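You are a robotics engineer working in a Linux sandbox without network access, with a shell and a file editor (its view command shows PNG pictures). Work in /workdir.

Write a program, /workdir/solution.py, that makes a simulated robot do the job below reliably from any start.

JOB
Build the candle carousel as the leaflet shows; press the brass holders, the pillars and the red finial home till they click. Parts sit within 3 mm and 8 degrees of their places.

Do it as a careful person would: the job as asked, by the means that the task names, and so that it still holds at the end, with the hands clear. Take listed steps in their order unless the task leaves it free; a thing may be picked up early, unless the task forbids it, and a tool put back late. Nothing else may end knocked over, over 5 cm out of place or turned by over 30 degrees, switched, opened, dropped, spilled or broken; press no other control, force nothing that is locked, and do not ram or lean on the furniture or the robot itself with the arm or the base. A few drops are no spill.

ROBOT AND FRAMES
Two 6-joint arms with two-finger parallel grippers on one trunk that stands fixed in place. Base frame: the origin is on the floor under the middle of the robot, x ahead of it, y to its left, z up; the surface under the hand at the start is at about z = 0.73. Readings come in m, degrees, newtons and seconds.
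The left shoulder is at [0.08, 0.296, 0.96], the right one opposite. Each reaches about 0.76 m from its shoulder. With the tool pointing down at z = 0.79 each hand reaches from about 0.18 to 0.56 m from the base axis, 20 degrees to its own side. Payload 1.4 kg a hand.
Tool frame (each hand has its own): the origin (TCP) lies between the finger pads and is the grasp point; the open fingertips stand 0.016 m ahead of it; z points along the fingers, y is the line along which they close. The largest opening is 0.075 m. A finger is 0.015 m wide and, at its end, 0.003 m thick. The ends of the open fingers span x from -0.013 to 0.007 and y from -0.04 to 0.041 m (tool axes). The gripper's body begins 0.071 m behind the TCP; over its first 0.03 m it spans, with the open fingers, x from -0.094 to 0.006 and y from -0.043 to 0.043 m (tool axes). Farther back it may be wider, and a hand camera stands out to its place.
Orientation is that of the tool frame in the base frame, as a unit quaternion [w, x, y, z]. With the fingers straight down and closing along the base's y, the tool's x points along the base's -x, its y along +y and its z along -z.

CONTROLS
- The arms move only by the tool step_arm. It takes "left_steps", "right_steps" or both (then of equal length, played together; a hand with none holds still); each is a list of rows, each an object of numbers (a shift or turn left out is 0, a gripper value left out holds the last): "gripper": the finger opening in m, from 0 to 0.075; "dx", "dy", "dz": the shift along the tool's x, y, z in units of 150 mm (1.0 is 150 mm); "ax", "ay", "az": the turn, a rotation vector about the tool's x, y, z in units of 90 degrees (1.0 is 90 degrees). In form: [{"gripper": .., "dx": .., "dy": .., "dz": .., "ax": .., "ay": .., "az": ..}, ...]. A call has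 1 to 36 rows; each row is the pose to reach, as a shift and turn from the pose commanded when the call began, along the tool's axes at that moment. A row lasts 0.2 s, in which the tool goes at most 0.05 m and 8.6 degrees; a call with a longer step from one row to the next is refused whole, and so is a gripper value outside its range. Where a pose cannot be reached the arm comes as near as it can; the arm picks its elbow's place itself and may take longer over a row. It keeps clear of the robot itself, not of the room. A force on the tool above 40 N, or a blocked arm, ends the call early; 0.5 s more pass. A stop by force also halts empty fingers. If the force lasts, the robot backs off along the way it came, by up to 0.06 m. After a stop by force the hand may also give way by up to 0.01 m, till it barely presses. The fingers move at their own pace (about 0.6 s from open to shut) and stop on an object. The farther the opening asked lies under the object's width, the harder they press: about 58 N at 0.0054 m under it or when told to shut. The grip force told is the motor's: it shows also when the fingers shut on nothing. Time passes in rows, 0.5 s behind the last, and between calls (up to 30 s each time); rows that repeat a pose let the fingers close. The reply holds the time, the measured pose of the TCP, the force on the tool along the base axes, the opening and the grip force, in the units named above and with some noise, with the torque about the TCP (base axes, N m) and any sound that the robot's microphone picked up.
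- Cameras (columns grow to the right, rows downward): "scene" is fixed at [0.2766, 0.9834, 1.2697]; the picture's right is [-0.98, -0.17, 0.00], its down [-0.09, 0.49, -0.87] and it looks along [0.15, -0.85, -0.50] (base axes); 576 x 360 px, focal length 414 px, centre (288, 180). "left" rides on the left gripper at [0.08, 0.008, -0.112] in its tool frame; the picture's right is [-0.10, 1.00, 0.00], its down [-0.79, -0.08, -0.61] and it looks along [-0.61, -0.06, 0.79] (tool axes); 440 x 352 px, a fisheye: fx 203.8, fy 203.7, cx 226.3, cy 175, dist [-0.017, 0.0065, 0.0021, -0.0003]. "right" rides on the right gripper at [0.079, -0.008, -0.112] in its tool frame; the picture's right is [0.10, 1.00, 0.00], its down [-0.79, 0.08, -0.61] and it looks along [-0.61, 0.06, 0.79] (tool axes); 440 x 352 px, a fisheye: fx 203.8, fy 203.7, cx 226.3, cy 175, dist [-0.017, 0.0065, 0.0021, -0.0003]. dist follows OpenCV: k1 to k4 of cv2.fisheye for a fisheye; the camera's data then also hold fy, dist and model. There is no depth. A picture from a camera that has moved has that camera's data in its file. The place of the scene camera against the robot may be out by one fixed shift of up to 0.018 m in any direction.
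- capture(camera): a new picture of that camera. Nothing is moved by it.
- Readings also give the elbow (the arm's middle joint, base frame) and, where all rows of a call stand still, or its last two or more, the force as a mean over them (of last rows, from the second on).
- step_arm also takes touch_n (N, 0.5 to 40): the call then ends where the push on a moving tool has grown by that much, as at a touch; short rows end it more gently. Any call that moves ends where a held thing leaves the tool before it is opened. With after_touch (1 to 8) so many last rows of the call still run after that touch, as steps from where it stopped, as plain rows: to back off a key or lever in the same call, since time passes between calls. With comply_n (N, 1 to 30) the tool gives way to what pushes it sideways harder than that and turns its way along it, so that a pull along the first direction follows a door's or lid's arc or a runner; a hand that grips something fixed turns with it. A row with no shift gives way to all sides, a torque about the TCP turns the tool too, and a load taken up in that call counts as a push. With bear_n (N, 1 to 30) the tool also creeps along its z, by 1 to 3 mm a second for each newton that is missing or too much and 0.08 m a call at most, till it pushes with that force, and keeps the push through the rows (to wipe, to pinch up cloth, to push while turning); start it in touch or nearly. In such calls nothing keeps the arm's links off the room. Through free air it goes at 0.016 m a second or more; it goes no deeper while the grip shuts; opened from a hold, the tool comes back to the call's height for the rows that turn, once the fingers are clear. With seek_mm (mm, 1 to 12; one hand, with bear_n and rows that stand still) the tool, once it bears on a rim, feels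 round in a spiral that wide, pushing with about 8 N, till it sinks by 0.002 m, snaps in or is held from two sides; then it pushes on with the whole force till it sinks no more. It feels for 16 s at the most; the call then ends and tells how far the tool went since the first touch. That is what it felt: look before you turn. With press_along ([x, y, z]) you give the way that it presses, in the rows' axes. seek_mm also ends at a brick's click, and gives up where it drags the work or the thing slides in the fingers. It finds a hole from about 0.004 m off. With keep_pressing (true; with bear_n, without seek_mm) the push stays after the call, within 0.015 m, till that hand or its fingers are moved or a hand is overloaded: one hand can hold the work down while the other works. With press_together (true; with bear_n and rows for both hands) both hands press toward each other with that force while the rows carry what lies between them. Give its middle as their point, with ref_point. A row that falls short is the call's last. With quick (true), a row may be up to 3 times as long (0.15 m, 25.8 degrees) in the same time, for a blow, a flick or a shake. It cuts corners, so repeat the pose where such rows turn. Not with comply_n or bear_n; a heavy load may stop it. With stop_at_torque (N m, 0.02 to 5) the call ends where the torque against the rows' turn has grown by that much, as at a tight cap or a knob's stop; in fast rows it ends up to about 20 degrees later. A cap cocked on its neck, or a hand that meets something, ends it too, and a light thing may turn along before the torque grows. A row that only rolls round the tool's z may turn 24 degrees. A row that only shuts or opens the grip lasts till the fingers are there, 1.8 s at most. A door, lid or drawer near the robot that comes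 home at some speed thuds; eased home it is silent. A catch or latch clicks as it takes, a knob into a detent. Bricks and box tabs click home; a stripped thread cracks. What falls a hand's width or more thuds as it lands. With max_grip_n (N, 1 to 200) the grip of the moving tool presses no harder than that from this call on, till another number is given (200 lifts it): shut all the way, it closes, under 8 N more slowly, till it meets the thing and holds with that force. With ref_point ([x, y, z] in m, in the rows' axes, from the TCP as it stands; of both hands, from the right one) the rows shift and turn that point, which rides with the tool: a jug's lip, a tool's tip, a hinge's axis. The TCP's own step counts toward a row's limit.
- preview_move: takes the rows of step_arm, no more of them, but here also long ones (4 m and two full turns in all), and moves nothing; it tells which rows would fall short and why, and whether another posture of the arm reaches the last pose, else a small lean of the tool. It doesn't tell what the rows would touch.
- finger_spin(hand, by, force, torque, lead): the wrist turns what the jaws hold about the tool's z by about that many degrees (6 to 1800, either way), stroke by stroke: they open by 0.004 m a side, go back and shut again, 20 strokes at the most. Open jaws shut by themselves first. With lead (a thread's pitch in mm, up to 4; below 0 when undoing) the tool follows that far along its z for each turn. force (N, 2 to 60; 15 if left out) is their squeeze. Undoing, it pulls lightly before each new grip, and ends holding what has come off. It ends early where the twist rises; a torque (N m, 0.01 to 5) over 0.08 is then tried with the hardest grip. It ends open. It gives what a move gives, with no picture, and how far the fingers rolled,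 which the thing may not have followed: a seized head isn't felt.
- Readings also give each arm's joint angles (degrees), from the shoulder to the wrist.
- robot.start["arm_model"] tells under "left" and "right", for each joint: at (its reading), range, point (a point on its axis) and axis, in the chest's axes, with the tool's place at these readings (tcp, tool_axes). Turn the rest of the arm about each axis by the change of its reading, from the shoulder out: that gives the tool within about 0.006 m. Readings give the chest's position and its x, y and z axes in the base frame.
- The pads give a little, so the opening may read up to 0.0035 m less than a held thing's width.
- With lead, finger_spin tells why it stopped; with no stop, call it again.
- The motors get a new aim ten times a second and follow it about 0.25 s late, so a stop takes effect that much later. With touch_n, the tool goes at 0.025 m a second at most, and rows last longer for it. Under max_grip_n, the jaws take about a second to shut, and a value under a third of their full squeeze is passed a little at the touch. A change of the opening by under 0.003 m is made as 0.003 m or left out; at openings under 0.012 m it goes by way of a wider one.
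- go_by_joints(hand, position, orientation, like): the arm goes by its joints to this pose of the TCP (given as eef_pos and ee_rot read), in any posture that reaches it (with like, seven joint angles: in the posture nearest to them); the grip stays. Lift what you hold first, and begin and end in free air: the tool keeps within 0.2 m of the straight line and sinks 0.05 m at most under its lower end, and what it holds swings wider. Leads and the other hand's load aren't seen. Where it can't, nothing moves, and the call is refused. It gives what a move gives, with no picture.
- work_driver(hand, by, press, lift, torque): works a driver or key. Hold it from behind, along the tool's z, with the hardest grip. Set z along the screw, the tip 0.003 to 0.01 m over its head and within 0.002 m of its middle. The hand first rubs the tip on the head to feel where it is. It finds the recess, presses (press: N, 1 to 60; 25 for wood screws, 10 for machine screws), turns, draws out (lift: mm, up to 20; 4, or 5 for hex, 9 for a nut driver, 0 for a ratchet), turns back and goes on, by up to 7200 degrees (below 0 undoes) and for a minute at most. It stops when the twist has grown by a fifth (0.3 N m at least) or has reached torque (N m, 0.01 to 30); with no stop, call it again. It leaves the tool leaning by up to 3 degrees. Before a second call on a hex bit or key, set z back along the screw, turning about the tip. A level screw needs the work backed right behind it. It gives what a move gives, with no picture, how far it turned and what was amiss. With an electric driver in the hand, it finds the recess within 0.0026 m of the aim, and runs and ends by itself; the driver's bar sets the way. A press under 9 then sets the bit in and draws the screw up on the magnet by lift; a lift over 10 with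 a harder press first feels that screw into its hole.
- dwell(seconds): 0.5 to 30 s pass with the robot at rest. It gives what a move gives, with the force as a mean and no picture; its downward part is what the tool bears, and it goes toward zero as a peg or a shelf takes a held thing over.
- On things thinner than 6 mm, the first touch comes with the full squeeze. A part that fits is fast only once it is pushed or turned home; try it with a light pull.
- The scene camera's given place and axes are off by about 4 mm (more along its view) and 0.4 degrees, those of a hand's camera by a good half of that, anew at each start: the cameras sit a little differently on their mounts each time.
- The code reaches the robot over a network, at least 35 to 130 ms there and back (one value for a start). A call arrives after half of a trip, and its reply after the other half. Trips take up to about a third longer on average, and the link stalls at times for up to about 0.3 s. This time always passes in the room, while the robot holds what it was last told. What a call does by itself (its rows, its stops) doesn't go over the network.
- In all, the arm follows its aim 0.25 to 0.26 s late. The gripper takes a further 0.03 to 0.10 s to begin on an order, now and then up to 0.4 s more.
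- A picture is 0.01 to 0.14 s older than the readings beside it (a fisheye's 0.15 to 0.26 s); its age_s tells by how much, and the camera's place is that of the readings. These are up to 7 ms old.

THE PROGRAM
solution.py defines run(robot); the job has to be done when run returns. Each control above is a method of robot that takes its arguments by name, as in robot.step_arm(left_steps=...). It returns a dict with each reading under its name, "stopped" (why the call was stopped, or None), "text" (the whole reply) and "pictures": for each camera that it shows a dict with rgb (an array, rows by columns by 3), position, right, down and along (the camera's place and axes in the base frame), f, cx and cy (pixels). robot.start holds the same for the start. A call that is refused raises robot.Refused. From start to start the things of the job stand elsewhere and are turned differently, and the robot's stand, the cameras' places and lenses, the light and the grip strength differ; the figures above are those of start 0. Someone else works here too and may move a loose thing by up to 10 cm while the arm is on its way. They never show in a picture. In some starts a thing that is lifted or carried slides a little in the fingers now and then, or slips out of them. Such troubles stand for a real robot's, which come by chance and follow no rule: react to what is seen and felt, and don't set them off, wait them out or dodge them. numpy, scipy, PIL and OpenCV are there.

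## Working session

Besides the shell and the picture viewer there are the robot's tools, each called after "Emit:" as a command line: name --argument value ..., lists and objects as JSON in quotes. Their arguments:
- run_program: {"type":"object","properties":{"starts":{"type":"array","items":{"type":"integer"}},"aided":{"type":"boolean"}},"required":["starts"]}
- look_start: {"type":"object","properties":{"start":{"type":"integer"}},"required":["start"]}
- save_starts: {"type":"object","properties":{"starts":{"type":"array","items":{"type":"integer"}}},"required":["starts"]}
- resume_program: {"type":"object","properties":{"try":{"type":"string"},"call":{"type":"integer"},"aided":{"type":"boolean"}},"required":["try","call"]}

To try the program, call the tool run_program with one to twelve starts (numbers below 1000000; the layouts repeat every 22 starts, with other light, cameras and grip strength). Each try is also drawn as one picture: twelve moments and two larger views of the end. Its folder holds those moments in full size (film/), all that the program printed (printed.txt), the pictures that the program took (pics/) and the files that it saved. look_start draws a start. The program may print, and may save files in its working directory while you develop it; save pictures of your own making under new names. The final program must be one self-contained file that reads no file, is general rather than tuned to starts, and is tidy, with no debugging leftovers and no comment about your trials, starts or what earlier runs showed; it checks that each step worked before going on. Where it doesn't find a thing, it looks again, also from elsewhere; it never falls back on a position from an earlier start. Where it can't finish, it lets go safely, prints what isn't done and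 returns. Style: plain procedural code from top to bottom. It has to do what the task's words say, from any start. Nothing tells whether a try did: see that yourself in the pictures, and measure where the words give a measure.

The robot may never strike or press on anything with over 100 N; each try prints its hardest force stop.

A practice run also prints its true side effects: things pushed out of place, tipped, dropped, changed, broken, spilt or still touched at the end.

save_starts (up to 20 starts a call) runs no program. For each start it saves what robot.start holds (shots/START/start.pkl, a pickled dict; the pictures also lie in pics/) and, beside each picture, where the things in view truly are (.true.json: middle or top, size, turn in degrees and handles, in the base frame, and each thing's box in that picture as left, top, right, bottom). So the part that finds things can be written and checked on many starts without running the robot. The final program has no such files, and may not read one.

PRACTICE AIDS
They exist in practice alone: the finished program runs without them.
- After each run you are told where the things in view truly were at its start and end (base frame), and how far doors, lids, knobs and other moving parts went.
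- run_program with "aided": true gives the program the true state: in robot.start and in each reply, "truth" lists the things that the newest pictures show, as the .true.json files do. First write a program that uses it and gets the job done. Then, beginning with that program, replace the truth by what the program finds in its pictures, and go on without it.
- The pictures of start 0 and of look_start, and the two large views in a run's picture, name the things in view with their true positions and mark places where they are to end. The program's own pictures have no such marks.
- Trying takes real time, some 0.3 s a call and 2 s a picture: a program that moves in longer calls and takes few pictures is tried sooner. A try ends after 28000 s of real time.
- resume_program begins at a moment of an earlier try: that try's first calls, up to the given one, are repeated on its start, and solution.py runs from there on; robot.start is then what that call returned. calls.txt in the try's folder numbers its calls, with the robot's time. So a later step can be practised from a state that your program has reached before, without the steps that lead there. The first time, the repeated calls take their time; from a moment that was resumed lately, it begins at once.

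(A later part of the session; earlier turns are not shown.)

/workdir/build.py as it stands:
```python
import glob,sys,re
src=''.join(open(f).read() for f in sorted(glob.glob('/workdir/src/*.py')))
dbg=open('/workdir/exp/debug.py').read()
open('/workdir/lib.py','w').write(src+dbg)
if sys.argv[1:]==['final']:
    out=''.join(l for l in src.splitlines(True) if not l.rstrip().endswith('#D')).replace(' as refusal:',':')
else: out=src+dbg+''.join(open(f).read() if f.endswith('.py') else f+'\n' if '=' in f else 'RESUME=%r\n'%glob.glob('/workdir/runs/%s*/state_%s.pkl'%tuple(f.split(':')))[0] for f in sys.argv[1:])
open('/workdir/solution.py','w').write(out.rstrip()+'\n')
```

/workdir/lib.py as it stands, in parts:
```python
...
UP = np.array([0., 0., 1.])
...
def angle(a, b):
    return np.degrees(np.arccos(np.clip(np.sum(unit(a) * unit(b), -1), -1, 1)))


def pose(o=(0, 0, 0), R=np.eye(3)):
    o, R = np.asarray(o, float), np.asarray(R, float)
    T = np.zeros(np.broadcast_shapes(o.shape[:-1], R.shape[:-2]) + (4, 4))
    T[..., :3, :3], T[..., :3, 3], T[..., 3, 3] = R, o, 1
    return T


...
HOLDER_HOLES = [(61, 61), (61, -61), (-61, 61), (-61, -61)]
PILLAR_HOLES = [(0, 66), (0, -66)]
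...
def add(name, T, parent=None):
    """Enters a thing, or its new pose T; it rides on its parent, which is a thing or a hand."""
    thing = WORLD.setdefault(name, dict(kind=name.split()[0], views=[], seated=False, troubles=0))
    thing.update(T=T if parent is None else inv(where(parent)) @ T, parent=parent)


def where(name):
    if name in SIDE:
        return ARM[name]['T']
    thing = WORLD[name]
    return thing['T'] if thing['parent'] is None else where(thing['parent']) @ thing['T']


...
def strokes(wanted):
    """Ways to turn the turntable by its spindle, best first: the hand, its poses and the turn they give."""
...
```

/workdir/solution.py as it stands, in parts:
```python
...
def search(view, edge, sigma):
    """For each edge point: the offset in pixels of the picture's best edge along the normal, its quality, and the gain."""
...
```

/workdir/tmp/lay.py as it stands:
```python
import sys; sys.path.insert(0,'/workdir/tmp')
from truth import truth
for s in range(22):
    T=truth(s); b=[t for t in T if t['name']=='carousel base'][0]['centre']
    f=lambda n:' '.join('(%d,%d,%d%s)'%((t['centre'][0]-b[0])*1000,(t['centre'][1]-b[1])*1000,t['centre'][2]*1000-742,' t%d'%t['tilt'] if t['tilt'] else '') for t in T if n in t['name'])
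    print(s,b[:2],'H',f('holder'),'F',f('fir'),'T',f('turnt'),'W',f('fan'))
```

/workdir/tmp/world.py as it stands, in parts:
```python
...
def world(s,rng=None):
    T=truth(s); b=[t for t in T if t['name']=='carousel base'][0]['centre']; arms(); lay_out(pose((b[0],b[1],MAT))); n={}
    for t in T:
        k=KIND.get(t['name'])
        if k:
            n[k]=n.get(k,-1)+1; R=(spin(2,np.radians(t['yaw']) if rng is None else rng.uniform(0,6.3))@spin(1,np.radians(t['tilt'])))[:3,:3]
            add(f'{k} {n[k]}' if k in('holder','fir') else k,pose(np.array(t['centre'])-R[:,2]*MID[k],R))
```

```bash
cd /workdir && cat src/85_handle.py src/87_turn.py src/90_run.py; cat exp/debug.py exp/full.py exp/steps.py
```

```text
# ---------------------------------------------------------------- taking a part and laying it down

def opening_for(name):
    return GRIPS[WORLD[name]['kind']][1] / 1000


def holding(hand, name):
    width = GRIPS[WORLD[name]['kind']][0] / 1000
    return max(width - .005, .002) < ARM[hand]['opening'] < width + .011


def raised(T, height):
    return pose(UP * height) @ T


def in_grip(hand, name, shift, rotation):
    """The covariance of a held part's pose: it slides along the pads, and turns most easily about the line between them."""
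    T, arm = where(hand), np.eye(6)
    arm[:3, 3:] = np.cross(np.eye(3), where(name)[:3, 3] - apply(T, PAD)).T
    A = arm @ block_diag(T[:3, :3], T[:3, :3])
    return A @ spread((shift, .7, shift), (rotation, 2 * rotation, rotation)) @ A.T


def standoff(hand, name, T):
    """The pose from which the open hand goes straight to the tool pose T."""
    options = np.array([backed(T, distance) for distance in (.045, .055, .07, .085, .1)])
    Q = inverse(hand, options)
    gap = room(hand, Q, hand_balls(opening_for(name)), obstacles(hand, other_arm=False))
    return options[np.argmax(np.minimum(gap, .012) - (leeway(Q) < 1) - 1e-4 * np.arange(len(Q)))]


def let_go(robot, hand, name, parent):
    """Opens the fingers and draws them back; the part now rides on its new parent."""
    grip(robot, hand, opening_for(name))
    add(name, where(name), parent)
    glide(robot, hand, standoff(hand, name, where(hand)), .014)


def lose(robot, name):
    """Forgets where a part was, and looks for it."""
    near = middle(name)
    say('LOST', name, rel(name))  #D
    del WORLD[name]
    for hand in SIDE:
        if where(hand)[2, 3] < MAT + .12 and room(hand, ARM[hand]['true'][None], own_balls(hand), obstacles(hand))[0] < .02:
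            glide(robot, hand, backed(where(hand), .04), .014)
    return survey(robot, near=near)


def widest(hand, name, T):
    """The widest opening with which the hand can safely come to the tool pose T."""
    Q, scene = inverse(hand, np.array([backed(T, distance) for distance in (0, .02, .045)])), obstacles(hand, [name], False)
    openings = opening_for(name) + np.array([.024, .016, .008, 0])
    gap = np.array([room(hand, Q, hand_balls(opening), scene).min() for opening in openings])
    return openings[np.argmax(gap >= min(gap[-1] - .0005, .01))]


def approach(robot, name, seats, detour):
    """Brings an open hand before a loose part and has a close look; returns the hand and its pose for the grip, or None."""
    thing = WORLD[name]
    cost, hand, T = plan(name, seats, detour)
    for _ in range(5):
        say('  plan', name, rel(name), 'cost %.1f' % cost, hand, '' if hand is None else lean_of(inv(where(name)) @ T))  #D
        if hand is None:
            break
        hold, before = inv(where(name)) @ T, where(name)
        park(robot, OTHER[hand])
        if not go(robot, hand, standoff(hand, name, T), widest(hand, name, T)):
            thing['tried'] = thing.get('tried', []) + [T]
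        elif not still_there(name, look(robot, hand, bare=True)):
            lose(robot, name)
            break
        else:
            if thing['kind'] in ('turntable', 'crossbar'):
                options = where(name) @ likes(thing['kind']) @ hold
            else:
                options = [pose(where(name)[:3, 3], aligned(before[:3, 2], where(name)[:3, 2]) @ before[:3, :3]) @ hold]
            kept = min(options, key=lambda option: norm(change(T, option)))
            if norm(change(T, kept) * [1, 1, 1, .08, .08, .08]) < .018:
                if strain(hand, name, kept, .04) + choose(hand, name, hold[None], seats, detour)[0][0] < cost + 1:
                    return hand, kept
        cost, hand, T = plan(name, seats, detour)
    return None, None


def take(robot, name, seats, detour):
    """Picks up a loose part; returns the hand that has it, or None."""
    thing = WORLD[name]
    hand, T = approach(robot, name, seats, detour)
    if hand is None:
        return None
    thing['tried'] = thing.get('tried', []) + [T]
    hold = inv(where(name)) @ T
    if norm(change(where(hand), standoff(hand, name, T)) * [1, 1, 1, .08, .08, .08]) > .006:
        glide(robot, hand, standoff(hand, name, T), .014)
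    glide(robot, hand, backed(T, .002))
    view, start = look(robot, hand), where(name)
    share = fit({name: spread((1.5, 1.5, .7), 1.5)}, [view] + thing['views'][:1])
    total, area = cover(name, [view], [evidence(view, (name,))])
    say('  at', name, 'share %.2f cover %.2f' % (share, total / (area + 30)), mm(change(start, where(name))).round(1), 'miss', (apply(inv(T), apply(where(hand), PAD)) - PAD) * 1000)  #D
    if area > 60 and total < 0 and share < .3:
        lose(robot, name)
        return None
    T = where(name) @ hold
    settle(robot, hand, PAD, apply(T, PAD), np.full(3, .0016), 3)
    opening = min(ARM[hand]['opening'], WIDE)
    grip(robot, hand, 0)
    if not holding(hand, name):
        say('  MISSED', name, ARM[hand]['opening'])  #D
        grip(robot, hand, opening)
        lose(robot, name)
        return None
    G = inv(where(hand)) @ where(name)
    G[1, 3] -= apply(G, apply(hold, PAD))[1]
    add(name, where(hand) @ G, hand)
    thing.update(views=[], tried=[])
    glide(robot, hand, raised(where(hand), .04))
    view = look(robot, hand)
    share = fit({name: in_grip(hand, name, 2.5, 4)}, [view], wide=True) if holding(hand, name) else 0
    say('  held', name, 'opening %.1f share %.2f' % (ARM[hand]['opening'] * 1000, share), 'moved', mm(change(G, thing['T'])).round(1), lean_of(inv(thing['T'])))  #D
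    rekeep(1)  #D
    return hand


def lay_down(robot, hand, name, goal):
    """Puts the part down at a rest on the mat."""
    if not go(robot, hand, raised(goal @ inv(WORLD[name]['T']), .025)):
        return False
    look(robot, hand)
    if holding(hand, name):
        glide(robot, hand, raised(goal @ inv(WORLD[name]['T']), .001), .005)
        low = resting(WORLD[name]['kind'], where(name)[:3, :3]) + MAT
        settle(robot, hand, WORLD[name]['T'][:3, 3], np.r_[where(name)[:2, 3], low + .0005], np.array([.01, .01, .001]), 2)
        let_go(robot, hand, name, None)
        say('  laid', name, rel(name))  #D
        if not still_there(name, look(robot, hand)):
            lose(robot, name)
    return True


# ---------------------------------------------------------------- seating a part

SNAPS = ('holder', 'pillar', 'finial')
FLEX = np.array([900, 600, 900, 300, 300, 300])


def seat_pose(seat):
    parent, place = seat
    return where(parent) @ pose(np.array(place) / 1000)


def offset(name, seat):
    return apply(inv(seat_pose(seat)), where(name)[:3, 3])


def follow_turntable(views, turning=True):
    """The seated turntable turns at a breath, and leans in its bearing until the crossbar holds it."""
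    lean = .3 if WORLD.get('crossbar', {}).get('seated') else 2.5
    fit({'turntable': spread((.3, .3, .1), (lean, lean, .1))}, views, wide=True)
    if turning:
        face_holes('turntable', views, 120)


def measure(robot, hand, name, seat, touched=False):
    """Measures the held part and its seat with both cameras; returns the share of the part's edges that were found."""
    views = [look(robot, h, touched=touched) for h in (hand, OTHER[hand])]
    free = {name: in_grip(hand, name, 1.5, 2.5)}
    if seat[0] == 'turntable' or WORLD[name]['kind'] == 'crossbar':
        follow_turntable(views, WORLD[name]['kind'] == 'fir')
        free['turntable'] = spread((.3, .3, .1), (.5, .5, 3))
    free.update({view['hand']: view['cov'] + spread(.3, .1) for view in views})
    share = fit(free, views, wide=touched)
    if share < .4:
        say('   refit %.2f' % share)  #D
        before = where(name)
        if fit({name: in_grip(hand, name, 5, 7)}, views, wide=True) > share + .05:
            share = fit(free, views)
        else:
            put(name, before)
    rekeep(2)  #D
    say('   measure %.2f' % share, 'off', (offset(name, seat) * 1000).round(1), 'tilt', D((inv(seat_pose(seat)) @ where(name))[:2, 2]).round(1), 'F', ARM[hand]['force'].round(0), 'TT', D(where('turntable')[:2, 2]).round(1) if 'turntable' in free else '')  #D
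    return share


def squared(name, seat, height):
    """The held part's pose when it is set square above its seat."""
    T, R = seat_pose(seat), where(name)[:3, :3]
    if WORLD[name]['kind'] == 'crossbar':
        R = where('base')[:3, :3] @ spin(2, np.pi * (R[:, 1] @ where('base')[:3, 1] < 0))[:3, :3]
    else:
        R = aligned(R[:, 2], T[:3, 2]) @ R
    return pose(apply(T, UP * height), R)


def aim(robot, hand, name, seat, entry, aside):
    """Sets the part just above where it enters, such that a turn of the shoulder alone lands it there; returns that height."""
    tip = WORLD[name]['T'][:3, 3]
    arc = jacobian(hand, ARM[hand]['true'], where(name)[:3, 3])[:3, 1]
    for _ in range(2):
        height = np.clip(offset(name, seat)[2] - entry, .001, .005)
        settle(robot, hand, tip, apply(seat_pose(seat), UP * entry) + aside + arc * height / arc[2], np.array([.0004, .0004, .002]), 3)
    height = offset(name, seat)[2] - entry
    say('   aimed', ((where(name)[:3, 3] - arc * height / arc[2] - apply(seat_pose(seat), UP * entry)) * 1000)[:2].round(1), 'from %.1f' % (height * 1000))  #D
    return height


def push(robot, hand, name, drop, depth, forces, count, vigour=.2):
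    """Lands the part from the height `drop`, then pushes it down by `depth` with a growing force while the wrist wobbles."""
    arm, shoulder_only = ARM[hand], np.eye(6)[1]
    J = jacobian(hand, arm['true'], where(name)[:3, 3])
    start = arm['q'] + arm['sag'] + shoulder_only * arm['lag']
    land, J = -shoulder_only * drop / J[2, 1], J[:3]
    Q = [start + land * f for f in np.linspace(0, 1, 5)] if drop > 0 else []
    if depth > .008:
        sink = inverse(hand, raised(where(hand), -depth)) - arm['true']
        start = start + (1 - shoulder_only) * arm['lag'] * np.clip(sink / np.radians(1), -1, 1)
    else:
        ease_of = np.diag([.01, 1, .05, 1, 1, .05])
        sink = ease_of @ J.T @ np.linalg.solve(J @ ease_of @ J.T + 1e-4 * np.eye(3), -UP * depth)
    for i, (f, force) in enumerate(zip(np.linspace(0, 1, count), np.linspace(*forces, count))):
        swing = (1.6 * arm['lag'] + vigour * min(force, 10) * norm(J.T) / STIFFNESS) * (i < count - 1)
        wobble = swing * [0, 0, 0, np.cos(i * np.pi / 2), np.sin(i * np.pi / 2), 0]
        Q.append(start + land + sink * f - force * J[2] * (1 / STIFFNESS + 1 / FLEX) + wobble)
    reply = command(robot, hand, np.array(Q))
    say('   pushed %.0f N' % forces[1], 'reads', (offset_now(name) * 1000).round(1), 'F', arm['force'].round(0))  #D
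    relax(robot, hand)
    return reply


def relax(robot, hand):
    """Takes the load off the arm where it is."""
    arm = ARM[hand]
    command(robot, hand, np.linspace(arm['aim'], arm['q'] + arm['sag'] - .5 * np.eye(6)[1] * arm['lag'], 4)[1:])


def enter(robot, hand, name, seat, entry):
    """Gets the part past the height at which it meets the rim of its seat; tells whether it did."""
    landed = False
    for attempt in range(8):
        depth = entry - offset(name, seat)[2]
        if depth > .0022 or not holding(hand, name):
            break
        landed = not (landed and depth > .0003)
        vigour = RNG.choice([.2, .5, .8]) if seat[0] == 'base' and WORLD[name]['kind'] in SNAPS else .2
        say('   vigour', vigour, 'land' if landed else 'push')  #D
        if not landed:
            push(robot, hand, name, 0, .003, (3, 8), 12, (vigour + .2) / 2)
        else:
            glide(robot, hand, squared(name, seat, entry + .004) @ inv(WORLD[name]['T']))
            measure(robot, hand, name, seat)
            aside = RNG.standard_normal(3) * [.0007, .0007, 0] * (attempt > 1)
            push(robot, hand, name, aim(robot, hand, name, seat, entry, aside), .003, (1, 4), 16, vigour)
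        measure(robot, hand, name, seat, True)
    return holding(hand, name) and entry - offset(name, seat)[2] > .0022


def lower(robot, hand, name, seat, to):
    """Lets an entered part down to a height above its seat, as far as it goes with little force."""
    for _ in range(3):
        height = offset(name, seat)[2]
        if height < to + .0015 or not holding(hand, name):
            return
        push(robot, hand, name, 0, height - to, (1, 3), int(8 + 500 * (height - to)))
        measure(robot, hand, name, seat, True)


def press(robot, hand, name):
    """Presses harder and harder until the part clicks; tells whether it did."""
    for forces in ((2, 9), (6, 15), (10, 21), (14, 27), (18, 32)):
        reply = push(robot, hand, name, 0, .003, forces, 9)
        if 'snap' in reply['text'] or 'click' in reply['text']:
            return True
        if reply['stopped'] or not holding(hand, name):
            break
    return False


def insert(robot, hand, name, seat, goal):
    """Puts the held part into its seat, lets go and checks it."""
    thing, other, kind = WORLD[name], OTHER[hand], WORLD[name]['kind']
    entry, G = GRIPS[kind][3] / 1000, inv(thing['T'])
    NOW['seat'] = seat  #D
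    if not go(robot, hand, raised(goal @ G, entry + .012)):
        return False
    X = apply(seat_pose(seat), np.array([(x, y, entry + z) for x, y in ((.01, 0), (-.01, 0), (0, .01), (0, -.01)) for z in (.002, .012, .03)]))
    watch(robot, other, X, unit(X.mean(0) - (where(hand) @ ARM[hand]['mount'])[:3, 3]), inverse(hand, goal @ G)[None])
    if not holding(hand, name):
        return False
    measure(robot, hand, name, seat, True)
    stages = [(seat, entry)]
    if kind == 'crossbar':
        stages = [(('turntable', (0, 0, 135 - SPINDLE)), height) for height in (entry, entry - .04)] + [(seat, .014)]
    for (place, height), following in zip(stages, [height + .003 for _, height in stages[1:]] + [0]):
        if not enter(robot, hand, name, place, height):
            glide(robot, hand, raised(where(hand), max(entry + .012 - offset(name, seat)[2], .005)))
            return False
        if kind not in SNAPS:
            lower(robot, hand, name, place, following)
    clicked = kind in SNAPS and press(robot, hand, name)
    let_go(robot, hand, name, seat[0])
    views = [look(robot, h, touched=True) for h in (hand, other)]
    put(name, squared(name, seat, 0))
    if seat[0] == 'turntable' or kind == 'turntable':
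        follow_turntable(views, kind in ('fir', 'turntable'))
    share = fit({name: spread((1, 1, 3), 2)}, views, wide=True)
    rekeep(2)  #D
    say('  SEATED?', name, 'click', clicked, 'share %.2f' % share, 'off', (offset(name, seat) * 1000).round(1), 'tilt', D((inv(seat_pose(seat)) @ where(name))[:2, 2]).round(1))  #D
    thing['seated'] = clicked or (kind not in SNAPS and share > .3 and norm(offset(name, seat)) < .003)
    if thing['seated']:
        thing['seat'] = seat
        if kind in SNAPS:
            put(name, squared(name, seat, 0))
    return True


# ---------------------------------------------------------------- turning the turntable

def azimuth(point):
    """Degrees about the spindle, from the side that faces the robot."""
    x, y = where('turntable')[:2, 3] - point[:2]
    return np.degrees(np.arctan2(y, x))


def strokes(wanted):
    """Ways to turn the turntable by its spindle, best first: the hand, its poses and the turn they give."""
    foot, yaws, found = where('turntable')[:3, 3], np.arange(-70, 71, 5) * np.sign(wanted), []
    for hand in SIDE:
        for lean in (25, 35, 45, 55):
            T = pointing(foot + UP * .133, yaws, lean) @ pose(-PAD + UP * .002)
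            cost = strain(hand, 'turntable', T, .005)
            for count in range(2, min(int(round(abs(wanted) / 5)), 24) + 1):
                for first in range(len(yaws) - count):
                    worst = cost[first:first + count + 1].max()
                    if worst < 3:
                        found.append((worst - count / 8, hand, T[first:first + count + 1], 5 * count * np.sign(wanted)))
    return [way[1:] for way in sorted(found, key=lambda way: way[0])]


def turn_spindle(robot, hand, T, turned):
    """One stroke: takes the spindle lightly at the first of the poses T and lets go at the last."""
    park(robot, OTHER[hand])
    if not go(robot, hand, backed(T[0], .05), WIDE):
        return False
    follow_turntable([look(robot, hand, bare=True)])
    top = apply(where('turntable'), UP * .133) - where('turntable')[:3, 3]
    start = pose(.6 * top * [1, 1, 0]) @ T[0]
    glide(robot, hand, start, opening=.04)
    settle(robot, hand, PAD, apply(start, PAD), np.array([.0025, .0025, .004]), 2)
    grip(robot, hand, 0, 5)
    say('  spindle', hand, 'opening %.1f' % (ARM[hand]['opening'] * 1000), 'F', ARM[hand]['force'])  #D
    if holding(hand, 'turntable'):
        foot, before = pose(where('turntable')[:3, 3]), where(hand)
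        arc = foot @ spin(2, np.radians(np.linspace(0, turned, len(T)))) @ inv(foot) @ before
        drive(robot, hand, ease(inverse(hand, arc), .008))
        put('turntable', where('turntable') @ spin(2, change(before, where(hand))[5]))
        say('  turned %.0f' % D(change(before, where(hand))[5]), 'miss', mm(change(arc[-1], where(hand))).round(1), 'F', ARM[hand]['force'])  #D
    grip(robot, hand, .04)
    glide(robot, hand, backed(where(hand), .06), .014)
    grip(robot, hand, WIDE)
    follow_turntable([look(robot, hand, touched=True)])
    rekeep(1)  #D
    return True


def bring_hole(robot):
    """Turns the turntable until an empty hole faces the robot."""
    for _ in range(5):
        at = min([azimuth(seat_pose(seat)[:3, 3]) for seat in free_seats('fir')], key=abs)
        say('  hole at %.0f' % at)  #D
        if abs(at) < 20 or not any(turn_spindle(robot, *way) for way in strokes(-at)[:40:8]):
            return


# ---------------------------------------------------------------- the job

SPINDLE = 6  # mm from the mat to the seated spindle's foot


def free_seats(kind):
    """The seats for this kind of part that are still empty, the farthest from the robot first."""
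    seats = {'holder': [('base', (x, y, 11.5)) for x, y in HOLDER_HOLES],
             'pillar': [('base', (x, y, 9)) for x, y in PILLAR_HOLES],
             'turntable': [('base', (0, 0, SPINDLE))],
             'fir': [('turntable', (float(x), float(y), 27)) for x, y in FIR_HOLES],
             'candle': [('base', (x, y, 23.7)) for x, y in HOLDER_HOLES],
             'crossbar': [('base', (0, 0, 135))],
             'fan': [('turntable', (0, 0, 146))],
             'finial': [('turntable', (0, 0, 177))]}[kind]
    taken = [thing['seat'] for thing in WORLD.values() if thing['seated']]
    return sorted([seat for seat in seats if seat not in taken], key=lambda seat: seat_pose(seat)[0, 3] * (1 if kind == 'fir' else -1))


def carry(robot, hand, name, seat, goals, detour):
    """Brings the held part to its seat, or to a rest from which it can be taken better."""
    for _ in range(3):
        if name not in WORLD or WORLD[name]['parent'] != hand or not holding(hand, name):
            break
        if WORLD[name]['kind'] not in ('crossbar', 'turntable', 'fan'):
            closing = WORLD[name]['T'][1, :2]
            put(name, where(name) @ spin(2, np.arctan2(closing[1], closing[0]) - np.pi / 2))
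        G = inv(WORLD[name]['T'])[None]
        cost, goal, final = choose(hand, name, G, goals, detour)
        if cost[0] > 6:
            cost, goal, final = choose(hand, name, G, goals, detours(name, goals))
        say('  carry', name, 'cost %.1f' % cost[0], 'to seat' if final[0] else 'to rest')  #D
        if not np.isfinite(cost[0]):
            break
        park(robot, OTHER[hand])
        insert(robot, hand, name, seat, goal[0]) if final[0] else lay_down(robot, hand, name, goal[0])
    if name in WORLD and WORLD[name]['parent'] == hand:
        if holding(hand, name):
            return put_away(robot, hand, name)
        lose(robot, name)


def put_away(robot, hand, name):
    """Lays a held part down wherever that is easiest."""
    cost, goals = laying(hand, name, inv(WORLD[name]['T'])[None], free_rests(name))
    park(robot, OTHER[hand])
    return any(lay_down(robot, hand, name, goals[0, i]) for i in np.argsort(cost[0])[:3] if np.isfinite(cost[0, i]))


def build(robot, kind):
    """Seats all parts of a kind; tells whether that is done."""
    stuck = 0
    for _ in range(4 + 5 * len(free_seats(kind))):
        if not free_seats(kind):
            break
        checkpoint(kind)  #D
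        names = [name for name in PARTS if name.split()[0] == kind and name in WORLD and not WORLD[name]['seated']]
        if not names:
            survey(robot)
            continue
        if kind == 'fir':
            bring_hole(robot)
        seat = free_seats(kind)[0]
        goals = [seat_pose(seat) @ spin(2, np.radians(a)) for a in ((-15, 0, 15, 30) if kind == 'turntable' else (0,))]
        cost, name = min((plan(name, goals)[0], name) for name in names)
        detour = detours(name, goals) if cost > 2.8 else None
        if detour is not None:
            cost, name = min((plan(name, goals, detour)[0], name) for name in names)
        say(kind.upper(), name, np.round(seat[1]), 'cost %.1f' % cost)  #D
        if not np.isfinite(cost):
            say('  no plan', rel(name))  #D
            stuck += 1
            if stuck > 2:
                break
            lose(robot, name)
            continue
        hand = take(robot, name, goals, detour)
        if hand:
            carry(robot, hand, name, seat, goals, detour)
    return not free_seats(kind)


def run(robot):
    wake(robot)
    views = [find_kit(robot, hand) for hand in SIDE]
    if not all(views):
        print('Not done: the kit was not found.')
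        return
    survey(robot, views)
    assemble(robot)


def assemble(robot):
    for kind in ('holder', 'pillar', 'turntable', 'fir', 'candle', 'crossbar', 'fan', 'finial'):
        if not build(robot, kind):
            print(f'Not done: the {kind} step and those after it.')
            break
    for hand in SIDE:
        park(robot, hand)


import pickle,time,os
np.set_printoptions(precision=2,suppress=True,linewidth=200)
D=np.degrees; rad=np.radians
LOG=[]; NOW=dict(t=0,tag='',file=None,quiet=False)
def mm(x): return np.r_[x[:3]*1000,D(x[3:])]
def say(*a):
    if NOW['file']: print('%4.0f/%d'%(NOW['t'],len(LOG)),*a,file=NOW['file'],flush=True)
    elif not NOW['quiet']: print(*a)
def heard(hand,r):
    NOW['t']=r['time']; x=[l for l in r['text'].split('\n') if l.strip() and not l.startswith(('left_','right_','chest','time')) and 'joints allow' not in l and 'stops so far' not in l]
    if x or r['stopped']: say('   !!',hand,r['stopped'],x,'F',ARM[hand]['force'])
def keep(view,tag=''):
    slim={n:{k:v for k,v in t.items() if k!='views'}|{'views':[]} for n,t in WORLD.items()}
    LOG.append(dict(tag=tag,view={k:(v.astype(np.uint8) if k=='image' else v) for k,v in view.items() if k!='colours'},world=pickle.loads(pickle.dumps(slim)),arm=pickle.loads(pickle.dumps(ARM))))
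    if NOW['file'] and len(LOG)>3: flush(len(LOG)-4)
    return view
def flush(i):
    if LOG[i] is not None:
        with open('log.pkl','ab') as f: pickle.dump(LOG[i],f)
        LOG[i]=None
MOVES=[]
def record(hand,before,Q,reply):
    import sys
    f=sys._getframe(2); tags=[]
    while f and len(tags)<4: tags.append(f.f_code.co_name); f=f.f_back
    MOVES.append(dict(hand=hand,tags=tags,q0=before['q'],aim0=before['aim'],lag=before['lag'],sag=before['sag'],kick=before['kick'],Q=Q,q1=ARM[hand]['q'],F=ARM[hand]['force'],stopped=reply['stopped'],t=reply['time'],load=[t['kind'] for t in WORLD.values() if t['parent']==hand]))
def rekeep(n):
    for l in LOG[-n:]:
        l['world']=pickle.loads(pickle.dumps({n:{k:v for k,v in t.items() if k!='views'}|{'views':[]} for n,t in WORLD.items()}))
        l['view']['T']=where(l['view']['hand'])@ARM[l['view']['hand']]['mount']
def dump():
    for i in range(len(LOG)): flush(i)
    pickle.dump(MOVES,open('moves.pkl','wb'))
cv2.setNumThreads(1)
_look=look
def look(robot,hand,bare=False,touched=False):
    T0=where(hand); b0=where('base'); v=keep(_look(robot,hand,bare,touched),hand); x=mm(change(T0,where(hand))); b=mm(change(b0,where('base')))[[0,1,5]]
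    if v['fit']<.4 or norm(x[:3])>4 or norm(b)>1: say('   look',hand,'fit %.2f'%v['fit'],'innov',x.round(1),'base',b.round(1))
    return v
def rel(name): 
    T=inv(where('kit'))@where(name); return '%s t%.0f h%.0f'%((T[:3,3]*1000).round(),angle(T[:3,2],UP),D(np.arctan2(T[1,2],T[0,2])))
def lean_of(G): return 'lean %.0f/%.0f at %s'%(D(np.arctan2(-G[2,0],-G[2,2])),D(np.arcsin(G[2,1])),(apply(G,PAD)*1000).round())
def offset_now(name): return offset(name,NOW['seat'])
def checkpoint(tag):
    if NOW['file']:
        w={n:dict(t,views=[{k:(x.astype(np.uint8) if k=='image' else x) for k,x in v.items() if k!='colours'} for v in t['views']]) for n,t in WORLD.items()}
        pickle.dump((w,ARM,RNG.bit_generator.state),open('state_%d.pkl'%NOW['calls'],'wb')); say('== call',NOW['calls'],tag)
def load_state(path):
    w,a,r=pickle.load(open(path,'rb')); WORLD.clear(); WORLD.update(w); ARM.update(a); RNG.bit_generator.state=r
    for t in WORLD.values():
        for v in t['views']:
            v['image']=v['image'].astype(np.float32); g=np.log(cv2.GaussianBlur(v['image'],(0,0),.6)+10); v['colours']=np.dstack([g[...,0]-g[...,1],g[...,1]-g[...,2],g.mean(2)])
class Counted:
    def __init__(s,r): s.r=r; s.start=r.start; s.Refused=r.Refused
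    def __getattr__(s,k):
        def f(**kw):
            NOW['calls']+=1; return getattr(s.r,k)(**kw)
        return f
NOW['calls']=0
_run=run
RESUME=None
def run(robot):
    import traceback
    NOW['file']=open('trace.txt','w'); t=time.time(); robot=Counted(robot)
    try:
        if RESUME: load_state(RESUME); NOW['calls']=int(RESUME.split('_')[-1][:-4]); assemble(robot)
        else: _run(robot)
    except Exception: say(traceback.format_exc()); print(traceback.format_exc()[-600:])
    dump(); print('seated',sum(t['seated'] for t in WORLD.values()),'of 17; robot time %.0f'%NOW['t'],'cpu %.0f'%time.process_time(),'wall %.0f'%(time.time()-t))
ONLY=[]
_build=build
def build(robot,kind):
    if kind not in ONLY: return True
    return _build(robot,kind)
```

```bash
cd /workdir && cat tmp/p2.py tmp/world.py tmp/show.py tmp/tr.sh tmp/ed.py; ls runs | tail -20; python tmp/lay.py | head -30
```

```text
import time
from world import *
def at(p,*x): return where(p)@pose(np.array(x)/1000)
def lean(G): return D(np.arctan2(-G[2,0],-G[2,2]))
def step(kind,seats,parent):
    names=[n for n in WORLD if WORLD[n]['kind']==kind and not WORLD[n]['seated']]
    opts=sorted([plan(n,seats)+(n,) for n in names],key=lambda o:o[0]); c,h,T,n=opts[0]; det=None; out=''
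    if c>3:
        res=[]
        for o in opts[:2]:
            d=detours(o[3],seats); res.append(plan(o[3],seats,d)+(o[3],d))
        c,h,T,n,det=min(res,key=lambda o:o[0])
    for _ in range(4):
        if not np.isfinite(c): out+='FAIL'; add(n,seats[0],parent); break
        G=inv(where(n))@T
        if kind not in('crossbar','turntable'):
            put(n,where(n)@spin(2,np.arctan2(G[1,1],G[0,1])-np.pi/2)); G=inv(where(n))@T
        c2,goal,final=choose(h,n,G[None],seats,det); out+='%s%.0f'%(h[0],lean(G))+('x%.0f'%D(np.arcsin(G[2,1])) if kind=='crossbar' else '')
        if final[0]: out+='(%.1f)'%c; add(n,goal[0],parent); break
        add(n,goal[0]); out+='>t%.0f>'%angle(goal[0][:3,2],UP); c,h,T=plan(n,seats,det)
    WORLD[n]['seated']=True; return out
for s in map(int,sys.argv[1:]):
    world(s,np.random.default_rng(s)); t0=time.time(); o=[]
    for n in list(WORLD):
        T=where(n); t=angle(T[:3,2],UP); k=inv(where('kit'))@T
        if n.startswith('holder') and t>100: 
            c=apply(T,[0,0,.0145]); R=(spin(2,np.pi if abs(apply(inv(where('kit')),c)[1])<.41 else np.pi/2)@spin(1,rad(t)))[:3,:3]; add(n,pose(c-R[:,2]*.0145,R))
        if n=='turntable' and t>20:
            c=apply(T,[0,0,.093]); R=(spin(2,-np.pi/2)@spin(1,rad(t)))[:3,:3]; add(n,pose(c-R[:,2]*.093,R))
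    if 'holder 3' not in WORLD: add('holder 3',in_kit(-90,170,0))
    add('finial',in_kit(-100,-365,9.8)@spin(2,s)@spin(1,np.pi/2))
    o.append('H '+' '.join(step('holder',[at('base',x,y,11)],'base') for x,y in HOLDER_HOLES))
    o.append('P '+' '.join(step('pillar',[at('base',x,y,9)],'base') for x,y in PILLAR_HOLES))
    o.append('T '+step('turntable',[at('base',0,0,7)@spin(2,rad(a)) for a in(-15,0,15,30)],'base'))
    f=[]
    for i in range(3):
        add('turntable',at('base',0,0,7)@spin(2,rad(180-(60+120*i)+10)),'base'); f.append(step('fir',[at('turntable',*FIR_HOLES[i],27)],'turntable'))
    o.append('F '+' '.join(f))
    o.append('C '+' '.join(step('candle',[at('base',x,y,23)],'base') for x,y in HOLDER_HOLES))
    o.append('X '+step('crossbar',[at('base',0,0,135)],'base')); o.append('W '+step('fan',[at('base',0,0,153)],'base')); o.append('N '+step('finial',[at('base',0,0,184)],'base'))
    print(s,where('kit')[:2,3]*1000,'%.0fs'%(time.time()-t0),' | '.join(o),flush=True)
"""true layouts as WORLD, for offline planning"""
import sys; sys.path.insert(0,'/workdir'); sys.path.insert(0,'/workdir/tmp')
import lib; from lib import *
from truth import truth
np.set_printoptions(precision=2,suppress=True,linewidth=200)
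def arms():
    for h in SIDE:
        ARM[h]=dict(error=np.zeros(20),opening=.075,mount=MOUNT[h],slack=np.zeros(6))
        ARM[h]['T']=pointing(SHOULDER[h]+[.15,.15*SIDE[h],.03],30*SIDE[h],0); ARM[h]['q']=ARM[h]['true']=inverse(h,ARM[h]['T'])
KIND={'brass candle holder':'holder','wooden fir':'fir','white turntable':'turntable','fan wheel':'fan'}
MID={'holder':.0145,'fir':.03,'turntable':.093,'fan':.0155}
def world(s,rng=None):
    T=truth(s); b=[t for t in T if t['name']=='carousel base'][0]['centre']; arms(); lay_out(pose((b[0],b[1],MAT))); n={}
    for t in T:
        k=KIND.get(t['name'])
        if k:
            n[k]=n.get(k,-1)+1; R=(spin(2,np.radians(t['yaw']) if rng is None else rng.uniform(0,6.3))@spin(1,np.radians(t['tilt'])))[:3,:3]
            add(f'{k} {n[k]}' if k in('holder','fir') else k,pose(np.array(t['centre'])-R[:,2]*MID[k],R))
"""show.py run out half zoom idx[:name] ...   crops of logged views with the model's edges; half=0 -> whole picture"""
import sys,pickle,glob; sys.path.insert(0,'/workdir')
from lib import *
def load(run):
    f=open(glob.glob(f'/workdir/runs/{run}*/log.pkl')[0],'rb'); L=[]
    while f.peek(1): L.append(pickle.load(f))
    return L[0] if isinstance(L[0],list) else L
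def restore(l):
    WORLD.clear(); WORLD.update(pickle.loads(pickle.dumps(l['world']))); ARM.update(pickle.loads(pickle.dumps(l['arm'])))
    v=dict(l['view']); v['image']=v['image'].astype(np.float32); g=np.log(cv2.GaussianBlur(v['image'],(0,0),.6)+10)
    v['colours']=np.dstack([g[...,0]-g[...,1],g[...,1]-g[...,2],g.mean(2)]); return v
def paint(v,half,k,name=None,dots=True,text=''):
    im=cv2.resize(v['image'].astype(np.uint8)[...,::-1],None,fx=k,fy=k,interpolation=cv2.INTER_CUBIC)
    if dots:
        scene=bodies(VISIBLE); e=edges(v,scene,[i for i,b in enumerate(scene) if b['role']!='backdrop'],2)
        for p in project(v,e['X']): cv2.circle(im,tuple(np.round((p+.5)*k-.5).astype(int)),int(k>3),(255,255,0),-1)
    if half:
        u=project(v,apply(where(name),SHAPES[WORLD[name]['kind']][0]['middle'])) if isinstance(name,str) else project(v,np.array(name)) if name is not None else np.array([226,150])
        im=cv2.getRectSubPix(im,(int(2*half*k),)*2,tuple((u+.5)*k))
    else: im=im[:int(235*k)]
    im=im[::-1,::-1].copy(); cv2.putText(im,text,(3,12),0,.45,(0,255,255),1); return im
def sheet(ims,cols,out='/workdir/tmp/a.png'):
    ims=list(ims)
    while len(ims)%cols and len(ims)>cols: ims.append(ims[0]*0)
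    cv2.imwrite(out,np.vstack([np.hstack(ims[i:i+cols]) for i in range(0,len(ims),cols)]))
if __name__=='__main__':
    L=load(sys.argv[1])
    if len(sys.argv)==2: print([(i,l['tag']) for i,l in enumerate(L)]); sys.exit()
    cols,half,k=int(sys.argv[2]),float(sys.argv[3]),float(sys.argv[4]); ims=[]
    for a in sys.argv[5:]:
        i,_,name=a.partition(':'); dots=not i.endswith('n'); i=int(i.rstrip('n')); v=restore(L[i])
        ims.append(paint(v,half,k,name.replace('_',' ') or None,dots,f"{i} {L[i]['tag']}"))
    sheet(ims,cols)
#!/bin/bash
# tr.sh RUN from to
f=$(ls -d /workdir/runs/$1* | head -1)/trace.txt
sed -E "s/\"(left|right) joints allow[^\"]*\",? ?//" $f | grep -v 'None \[\] F' | sed -n "${2:-1},${3:-100000}p" | tr -s ' ' | cut -c1-${4:-150}
def sub(f,a,b):
    import glob
    f=glob.glob('/workdir/src/'+f+'*')[0] if '/' not in f else f
    s=open(f).read(); assert s.count(a)==1,(f,s.count(a),a); open(f,'w').write(s.replace(a,b))
014_start2
014_start7
015_start6
016_start6
017_start6
018_start6
019_start6
020_start1
020_start10
020_start11
020_start19
020_start21
020_start4
021_start10
022_start6
023_start6
024_start2
024_start6
024_start7
025_start7
0 [0.475, 0.17] H (-201,339,1 t42) (-188,76,14) (-184,129,14) F (-176,-398,30) (-176,-135,30) (-20,-192,30) T (43,-449,70 t42) W (44,312,15)
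1 [0.525, 0.07] H (-179,195,14) (-121,398,14) (-54,287,14) F (-153,-409,18) (-148,-88,30) (-11,-265,11 t101) T (50,-452,70 t42) W (72,314,15)
2 [0.525, 0.07] H (-217,243,2 t105) (-162,-75,14) (-146,119,14) F (-199,-263,18) (-28,-187,30) (-25,-143,30) T (25,-330,95) W (39,251,15)
3 [0.575, 0.12] H (-182,144,14) (-170,92,14) (-93,429,2 t105) F (-184,-234,30) (-146,28,30) (-101,-162,30) T (25,-329,95) W (35,270,15)
4 [0.425, 0.17] H (-201,212,1 t42) (-176,373,14) (-84,435,2 t107) F (-182,-52,30) (-96,-279,30) (-77,-110,12 t101) T (49,-458,70 t29) W (46,254,15)
5 [0.575, 0.02] H (-179,283,14) (-168,211,14) (-106,236,13 t42) F (-188,-313,30) (-151,-57,30) (-19,-213,13 t90) T (25,-330,95) W (29,324,15)
6 [0.475, 0.07] H (-181,101,14) (-175,397,14) (-95,268,14) F (-197,-267,18) (-189,-96,30) (-19,-247,30) T (25,-330,95) W (86,341,15)
7 [0.425, 0.07] H (-219,386,2 t106) (-160,119,14) (-96,255,14) F (-180,-66,30) (-142,-2,30) (-107,-293,30) T (95,-455,70 t29) W (48,350,15)
8 [0.575, 0.07] H (-163,334,13 t42) (-54,163,14) (-2,195,14) F (-168,-108,30) (-104,-317,30) (-98,-156,30) T (25,-330,95) W (23,327,15)
9 [0.475, 0.17] H (-217,15,2 t104) (-186,186,14) (-103,340,14) F (-181,-299,30) (-136,-86,30) (-62,-367,30) T (95,-399,93) W (35,270,15)
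10 [0.525, 0.02] H (-186,81,14) (-172,207,13 t42) (-99,325,13 t42) F (-184,-365,30) (-179,21,30) (-8,-258,11 t101) T (25,-330,95) W (62,350,15)
11 [0.425, 0.17] H (-184,348,14) (-159,411,1 t42) (-98,353,14) F (-184,-64,30) (-145,99,30) (-42,-229,30) T (84,-408,81) W (35,270,15)
12 [0.525, 0.17] H (-202,332,1 t42) (-107,234,13 t42) (-72,397,14) F (-141,-51,30) (-67,-320,30) (15,-279,30) T (29,-455,70 t42) W (35,270,15)
13 [0.525, 0.07] H (-218,308,2 t104) (-186,64,14) (-170,188,14) F (-182,-142,30) (-98,-275,30) (-35,-141,30) T (25,-330,95) W (44,350,15)
14 [0.525, 0.02] H (-219,166,2 t104) (-162,117,14) (-92,364,14) F (-145,5,30) (-108,-160,30) (-79,-329,30) T (28,-454,70 t42) W (39,315,15)
15 [0.525, 0.12] H (-202,179,1 t42) (-184,399,14) (-165,114,14) F (-178,-136,30) (-25,-231,30) (-12,-188,30) T (39,-408,81) W (30,312,15)
16 [0.475, 0.17] H (-202,201,1 t42) (-137,391,14) (-67,424,2 t105) F (-189,-349,30) (-182,-236,30) (-43,-229,30) T (25,-330,95) W (35,270,15)
17 [0.525, 0.12] H (-173,399,14) (-163,331,13 t42) (-160,70,14) F (-150,-395,30) (-85,-387,30) (-23,-198,30) T (79,-461,70 t29) W (48,345,15)
18 [0.525, 0.12] H (-224,165,2 t110) (-172,331,14) (-84,227,14) F (-161,-117,30) (-143,-60,30) (-26,-224,30) T (31,-425,70 t42) W (35,270,15)
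19 [0.575, 0.02] H (-221,170,2 t107) (-214,325,2 t104) (-165,273,13 t42) F (-185,-83,30) (-161,-8,30) (-97,-198,30) T (93,-405,81) W (35,269,15)
20 [0.525, 0.07] H (-186,291,14) (-165,129,14) (-76,413,1 t42) F (-200,-135,18) (-151,9,30) (-103,-138,30) T (25,-330,95) W (35,270,15)
21 [0.475, 0.07] H (-106,260,13 t42) (-103,337,13 t42) (-53,431,2 t104) F (-185,-89,30) (-176,-396,30) (-152,-37,30) T (63,-448,70 t42) W (35,270,15)
```

```bash
cd /workdir && python build.py exp/full.py && (OMP_NUM_THREADS=1 timeout 500 python tmp/p2.py 7 19 & OMP_NUM_THREADS=1 timeout 500 python tmp/p2.py 18 6; wait)
cat > tmp/s1.py <<'E'
import time
from world import *
for s in (7,6,19,3):
    world(s); add('turntable',where('base')@pose((0,0,.006)),'base')
    for i,(x,y) in enumerate(HOLDER_HOLES): add(f'holder {i}',where('base')@pose((x/1000,y/1000,.0115)),'base')
    for i,(x,y) in enumerate(PILLAR_HOLES): add(f'pillar {i}',where('base')@pose((x/1000,y/1000,.009)),'base')
    for w in (120,-120,40):
        t=time.time(); W=strokes(w); print(s,w,len(W),[(h,tn,round(angle(T[0,:3,2],-UP))) for h,T,tn in W[:40:8]],'%.1fs'%(time.time()-t))
E
cd tmp && OMP_NUM_THREADS=1 python s1.py
```

```text
18 [525. 120.] 18s H l21(0.5) l28(0.8) l0(0.2) l-115>t105>l70>t42>l7(0.3) | P l35(0.8) r35(0.8) | T r42(1.4) | F l-14(0.8) l-14(0.9) l42(1.1) | C l21(0.5) r49(1.6) l28(0.5) r28(0.5) | X r32x-18(2.2) | W l28(0.4) | N r70(2.9)
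7 [425.  70.] 25s H l0(0.2) l14(0.4) l0(0.2) l-115>t105>l84>t42>r0(0.3) | P l28(0.6) r14(0.4) | T r35(1.0) | F r-7(0.7) r-7(0.7) r-7(0.7) | C l7(0.2) l21(0.4) r21(0.4) r0(0.2) | X r32x0(0.8) | W l14(0.3) | N r70(2.8)
6 [475.  70.] 15s H l14(0.4) r28(0.7) l0(0.2) l0(0.2) | P l35(0.8) r21(0.5) | T r35(1.0) | F l-14(0.8) l42(1.1) r-14(1.6) | C l14(0.3) r35(0.9) r28(0.6) r0(0.2) | X r16x-12(1.1) | W l21(0.3) | N r70(2.9)
19 [575.  20.] 19s H l35(1.1) l49(2.6) l-75>t42>l28(0.7) l-105>t105>r-28(2.2) | P r49(1.2) r28(0.7) | T r42(1.3) | F l42(1.0) r42(1.0) r42(1.4) | C l56(1.7) r56(1.8) r35(0.7) r21(0.4) | X r8x-30(2.8) | W l42(0.9) | N r91>t90>r63(2.6)
7 120 1735 [('left', np.int64(120), 25), ('left', np.int64(110), 25), ('left', np.int64(105), 25), ('left', np.int64(105), 35), ('left', np.int64(100), 55)] 0.1s
7 -120 1735 [('left', np.int64(-120), 25), ('left', np.int64(-110), 25), ('left', np.int64(-105), 25), ('left', np.int64(-105), 35), ('left', np.int64(-100), 55)] 0.1s
7 40 959 [('right', np.int64(40), 45), ('left', np.int64(40), 35), ('left', np.int64(40), 35), ('left', np.int64(40), 25), ('left', np.int64(40), 25)] 0.1s
6 120 1568 [('left', np.int64(115), 45), ('left', np.int64(105), 45), ('left', np.int64(105), 25), ('left', np.int64(100), 55), ('left', np.int64(100), 25)] 0.1s
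6 -120 1568 [('left', np.int64(-115), 45), ('left', np.int64(-105), 45), ('left', np.int64(-105), 25), ('left', np.int64(-100), 55), ('left', np.int64(-100), 25)] 0.1s
6 40 889 [('left', np.int64(40), 35), ('left', np.int64(40), 35), ('left', np.int64(40), 45), ('left', np.int64(40), 45), ('left', np.int64(40), 25)] 0.1s
19 120 760 [('left', np.int64(95), 55), ('left', np.int64(100), 55), ('left', np.int64(80), 45), ('right', np.int64(75), 55), ('left', np.int64(85), 45)] 0.1s
19 -120 760 [('left', np.int64(-95), 55), ('left', np.int64(-100), 55), ('left', np.int64(-80), 45), ('right', np.int64(-75), 55), ('left', np.int64(-85), 45)] 0.1s
19 40 497 [('left', np.int64(40), 55), ('left', np.int64(40), 55), ('left', np.int64(40), 55), ('left', np.int64(40), 55), ('left', np.int64(40), 45)] 0.1s
3 120 946 [('left', np.int64(115), 55), ('left', np.int64(105), 45), ('left', np.int64(100), 45), ('left', np.int64(100), 35), ('left', np.int64(90), 45)] 0.1s
3 -120 946 [('left', np.int64(-115), 55), ('left', np.int64(-105), 45), ('left', np.int64(-100), 45), ('left', np.int64(-100), 35), ('left', np.int64(-90), 45)] 0.1s
3 40 539 [('left', np.int64(40), 45), ('left', np.int64(40), 55), ('left', np.int64(40), 45), ('left', np.int64(40), 45), ('left', np.int64(40), 55)] 0.1s
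```

```bash
cd /workdir && cat > exp/modes.py <<'E'
import re
_m=re.search(r'start(\d+)',os.getcwd()); START=int(_m.group(1)) if _m else -1
MODES={}
_build=build
def build(robot,kind):
    only=[v for k,v in MODES.items() if START in k]
    if START<0 and kind=='holder': print(os.getcwd())
    if only and kind not in only[0]: return True
    return _build(robot,kind)
E
python build.py exp/full.py exp/modes.py "MODES={(24,29,30,31,41):'pillar turntable crossbar fan finial',(32,35):'pillar turntable fir',(25,26):'holder candle'}" && tail -3 solution.py && python -c "import solution" && grep -h cpu runs/024_*/printed.txt; cat runs/024_start6/printed.txt | tail -5; free -m
```

```text
    if only and kind not in only[0]: return True
    return _build(robot,kind)
MODES={(24,29,30,31,41):'pillar turntable crossbar fan finial',(32,35):'pillar turntable fir',(25,26):'holder candle'}
seated 3 of 17; robot time 948 cpu 142 wall 1247
seated 9 of 17; robot time 1278 cpu 155 wall 1966
seated 2 of 17; robot time 470 cpu 124 wall 693
Not done: the fir step and those after it.
seated 9 of 17; robot time 1278 cpu 155 wall 1966
               total        used        free      shared  buff/cache   available
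Mem:            3984         381        3550          13         276        3603
Swap:              0           0           0
```

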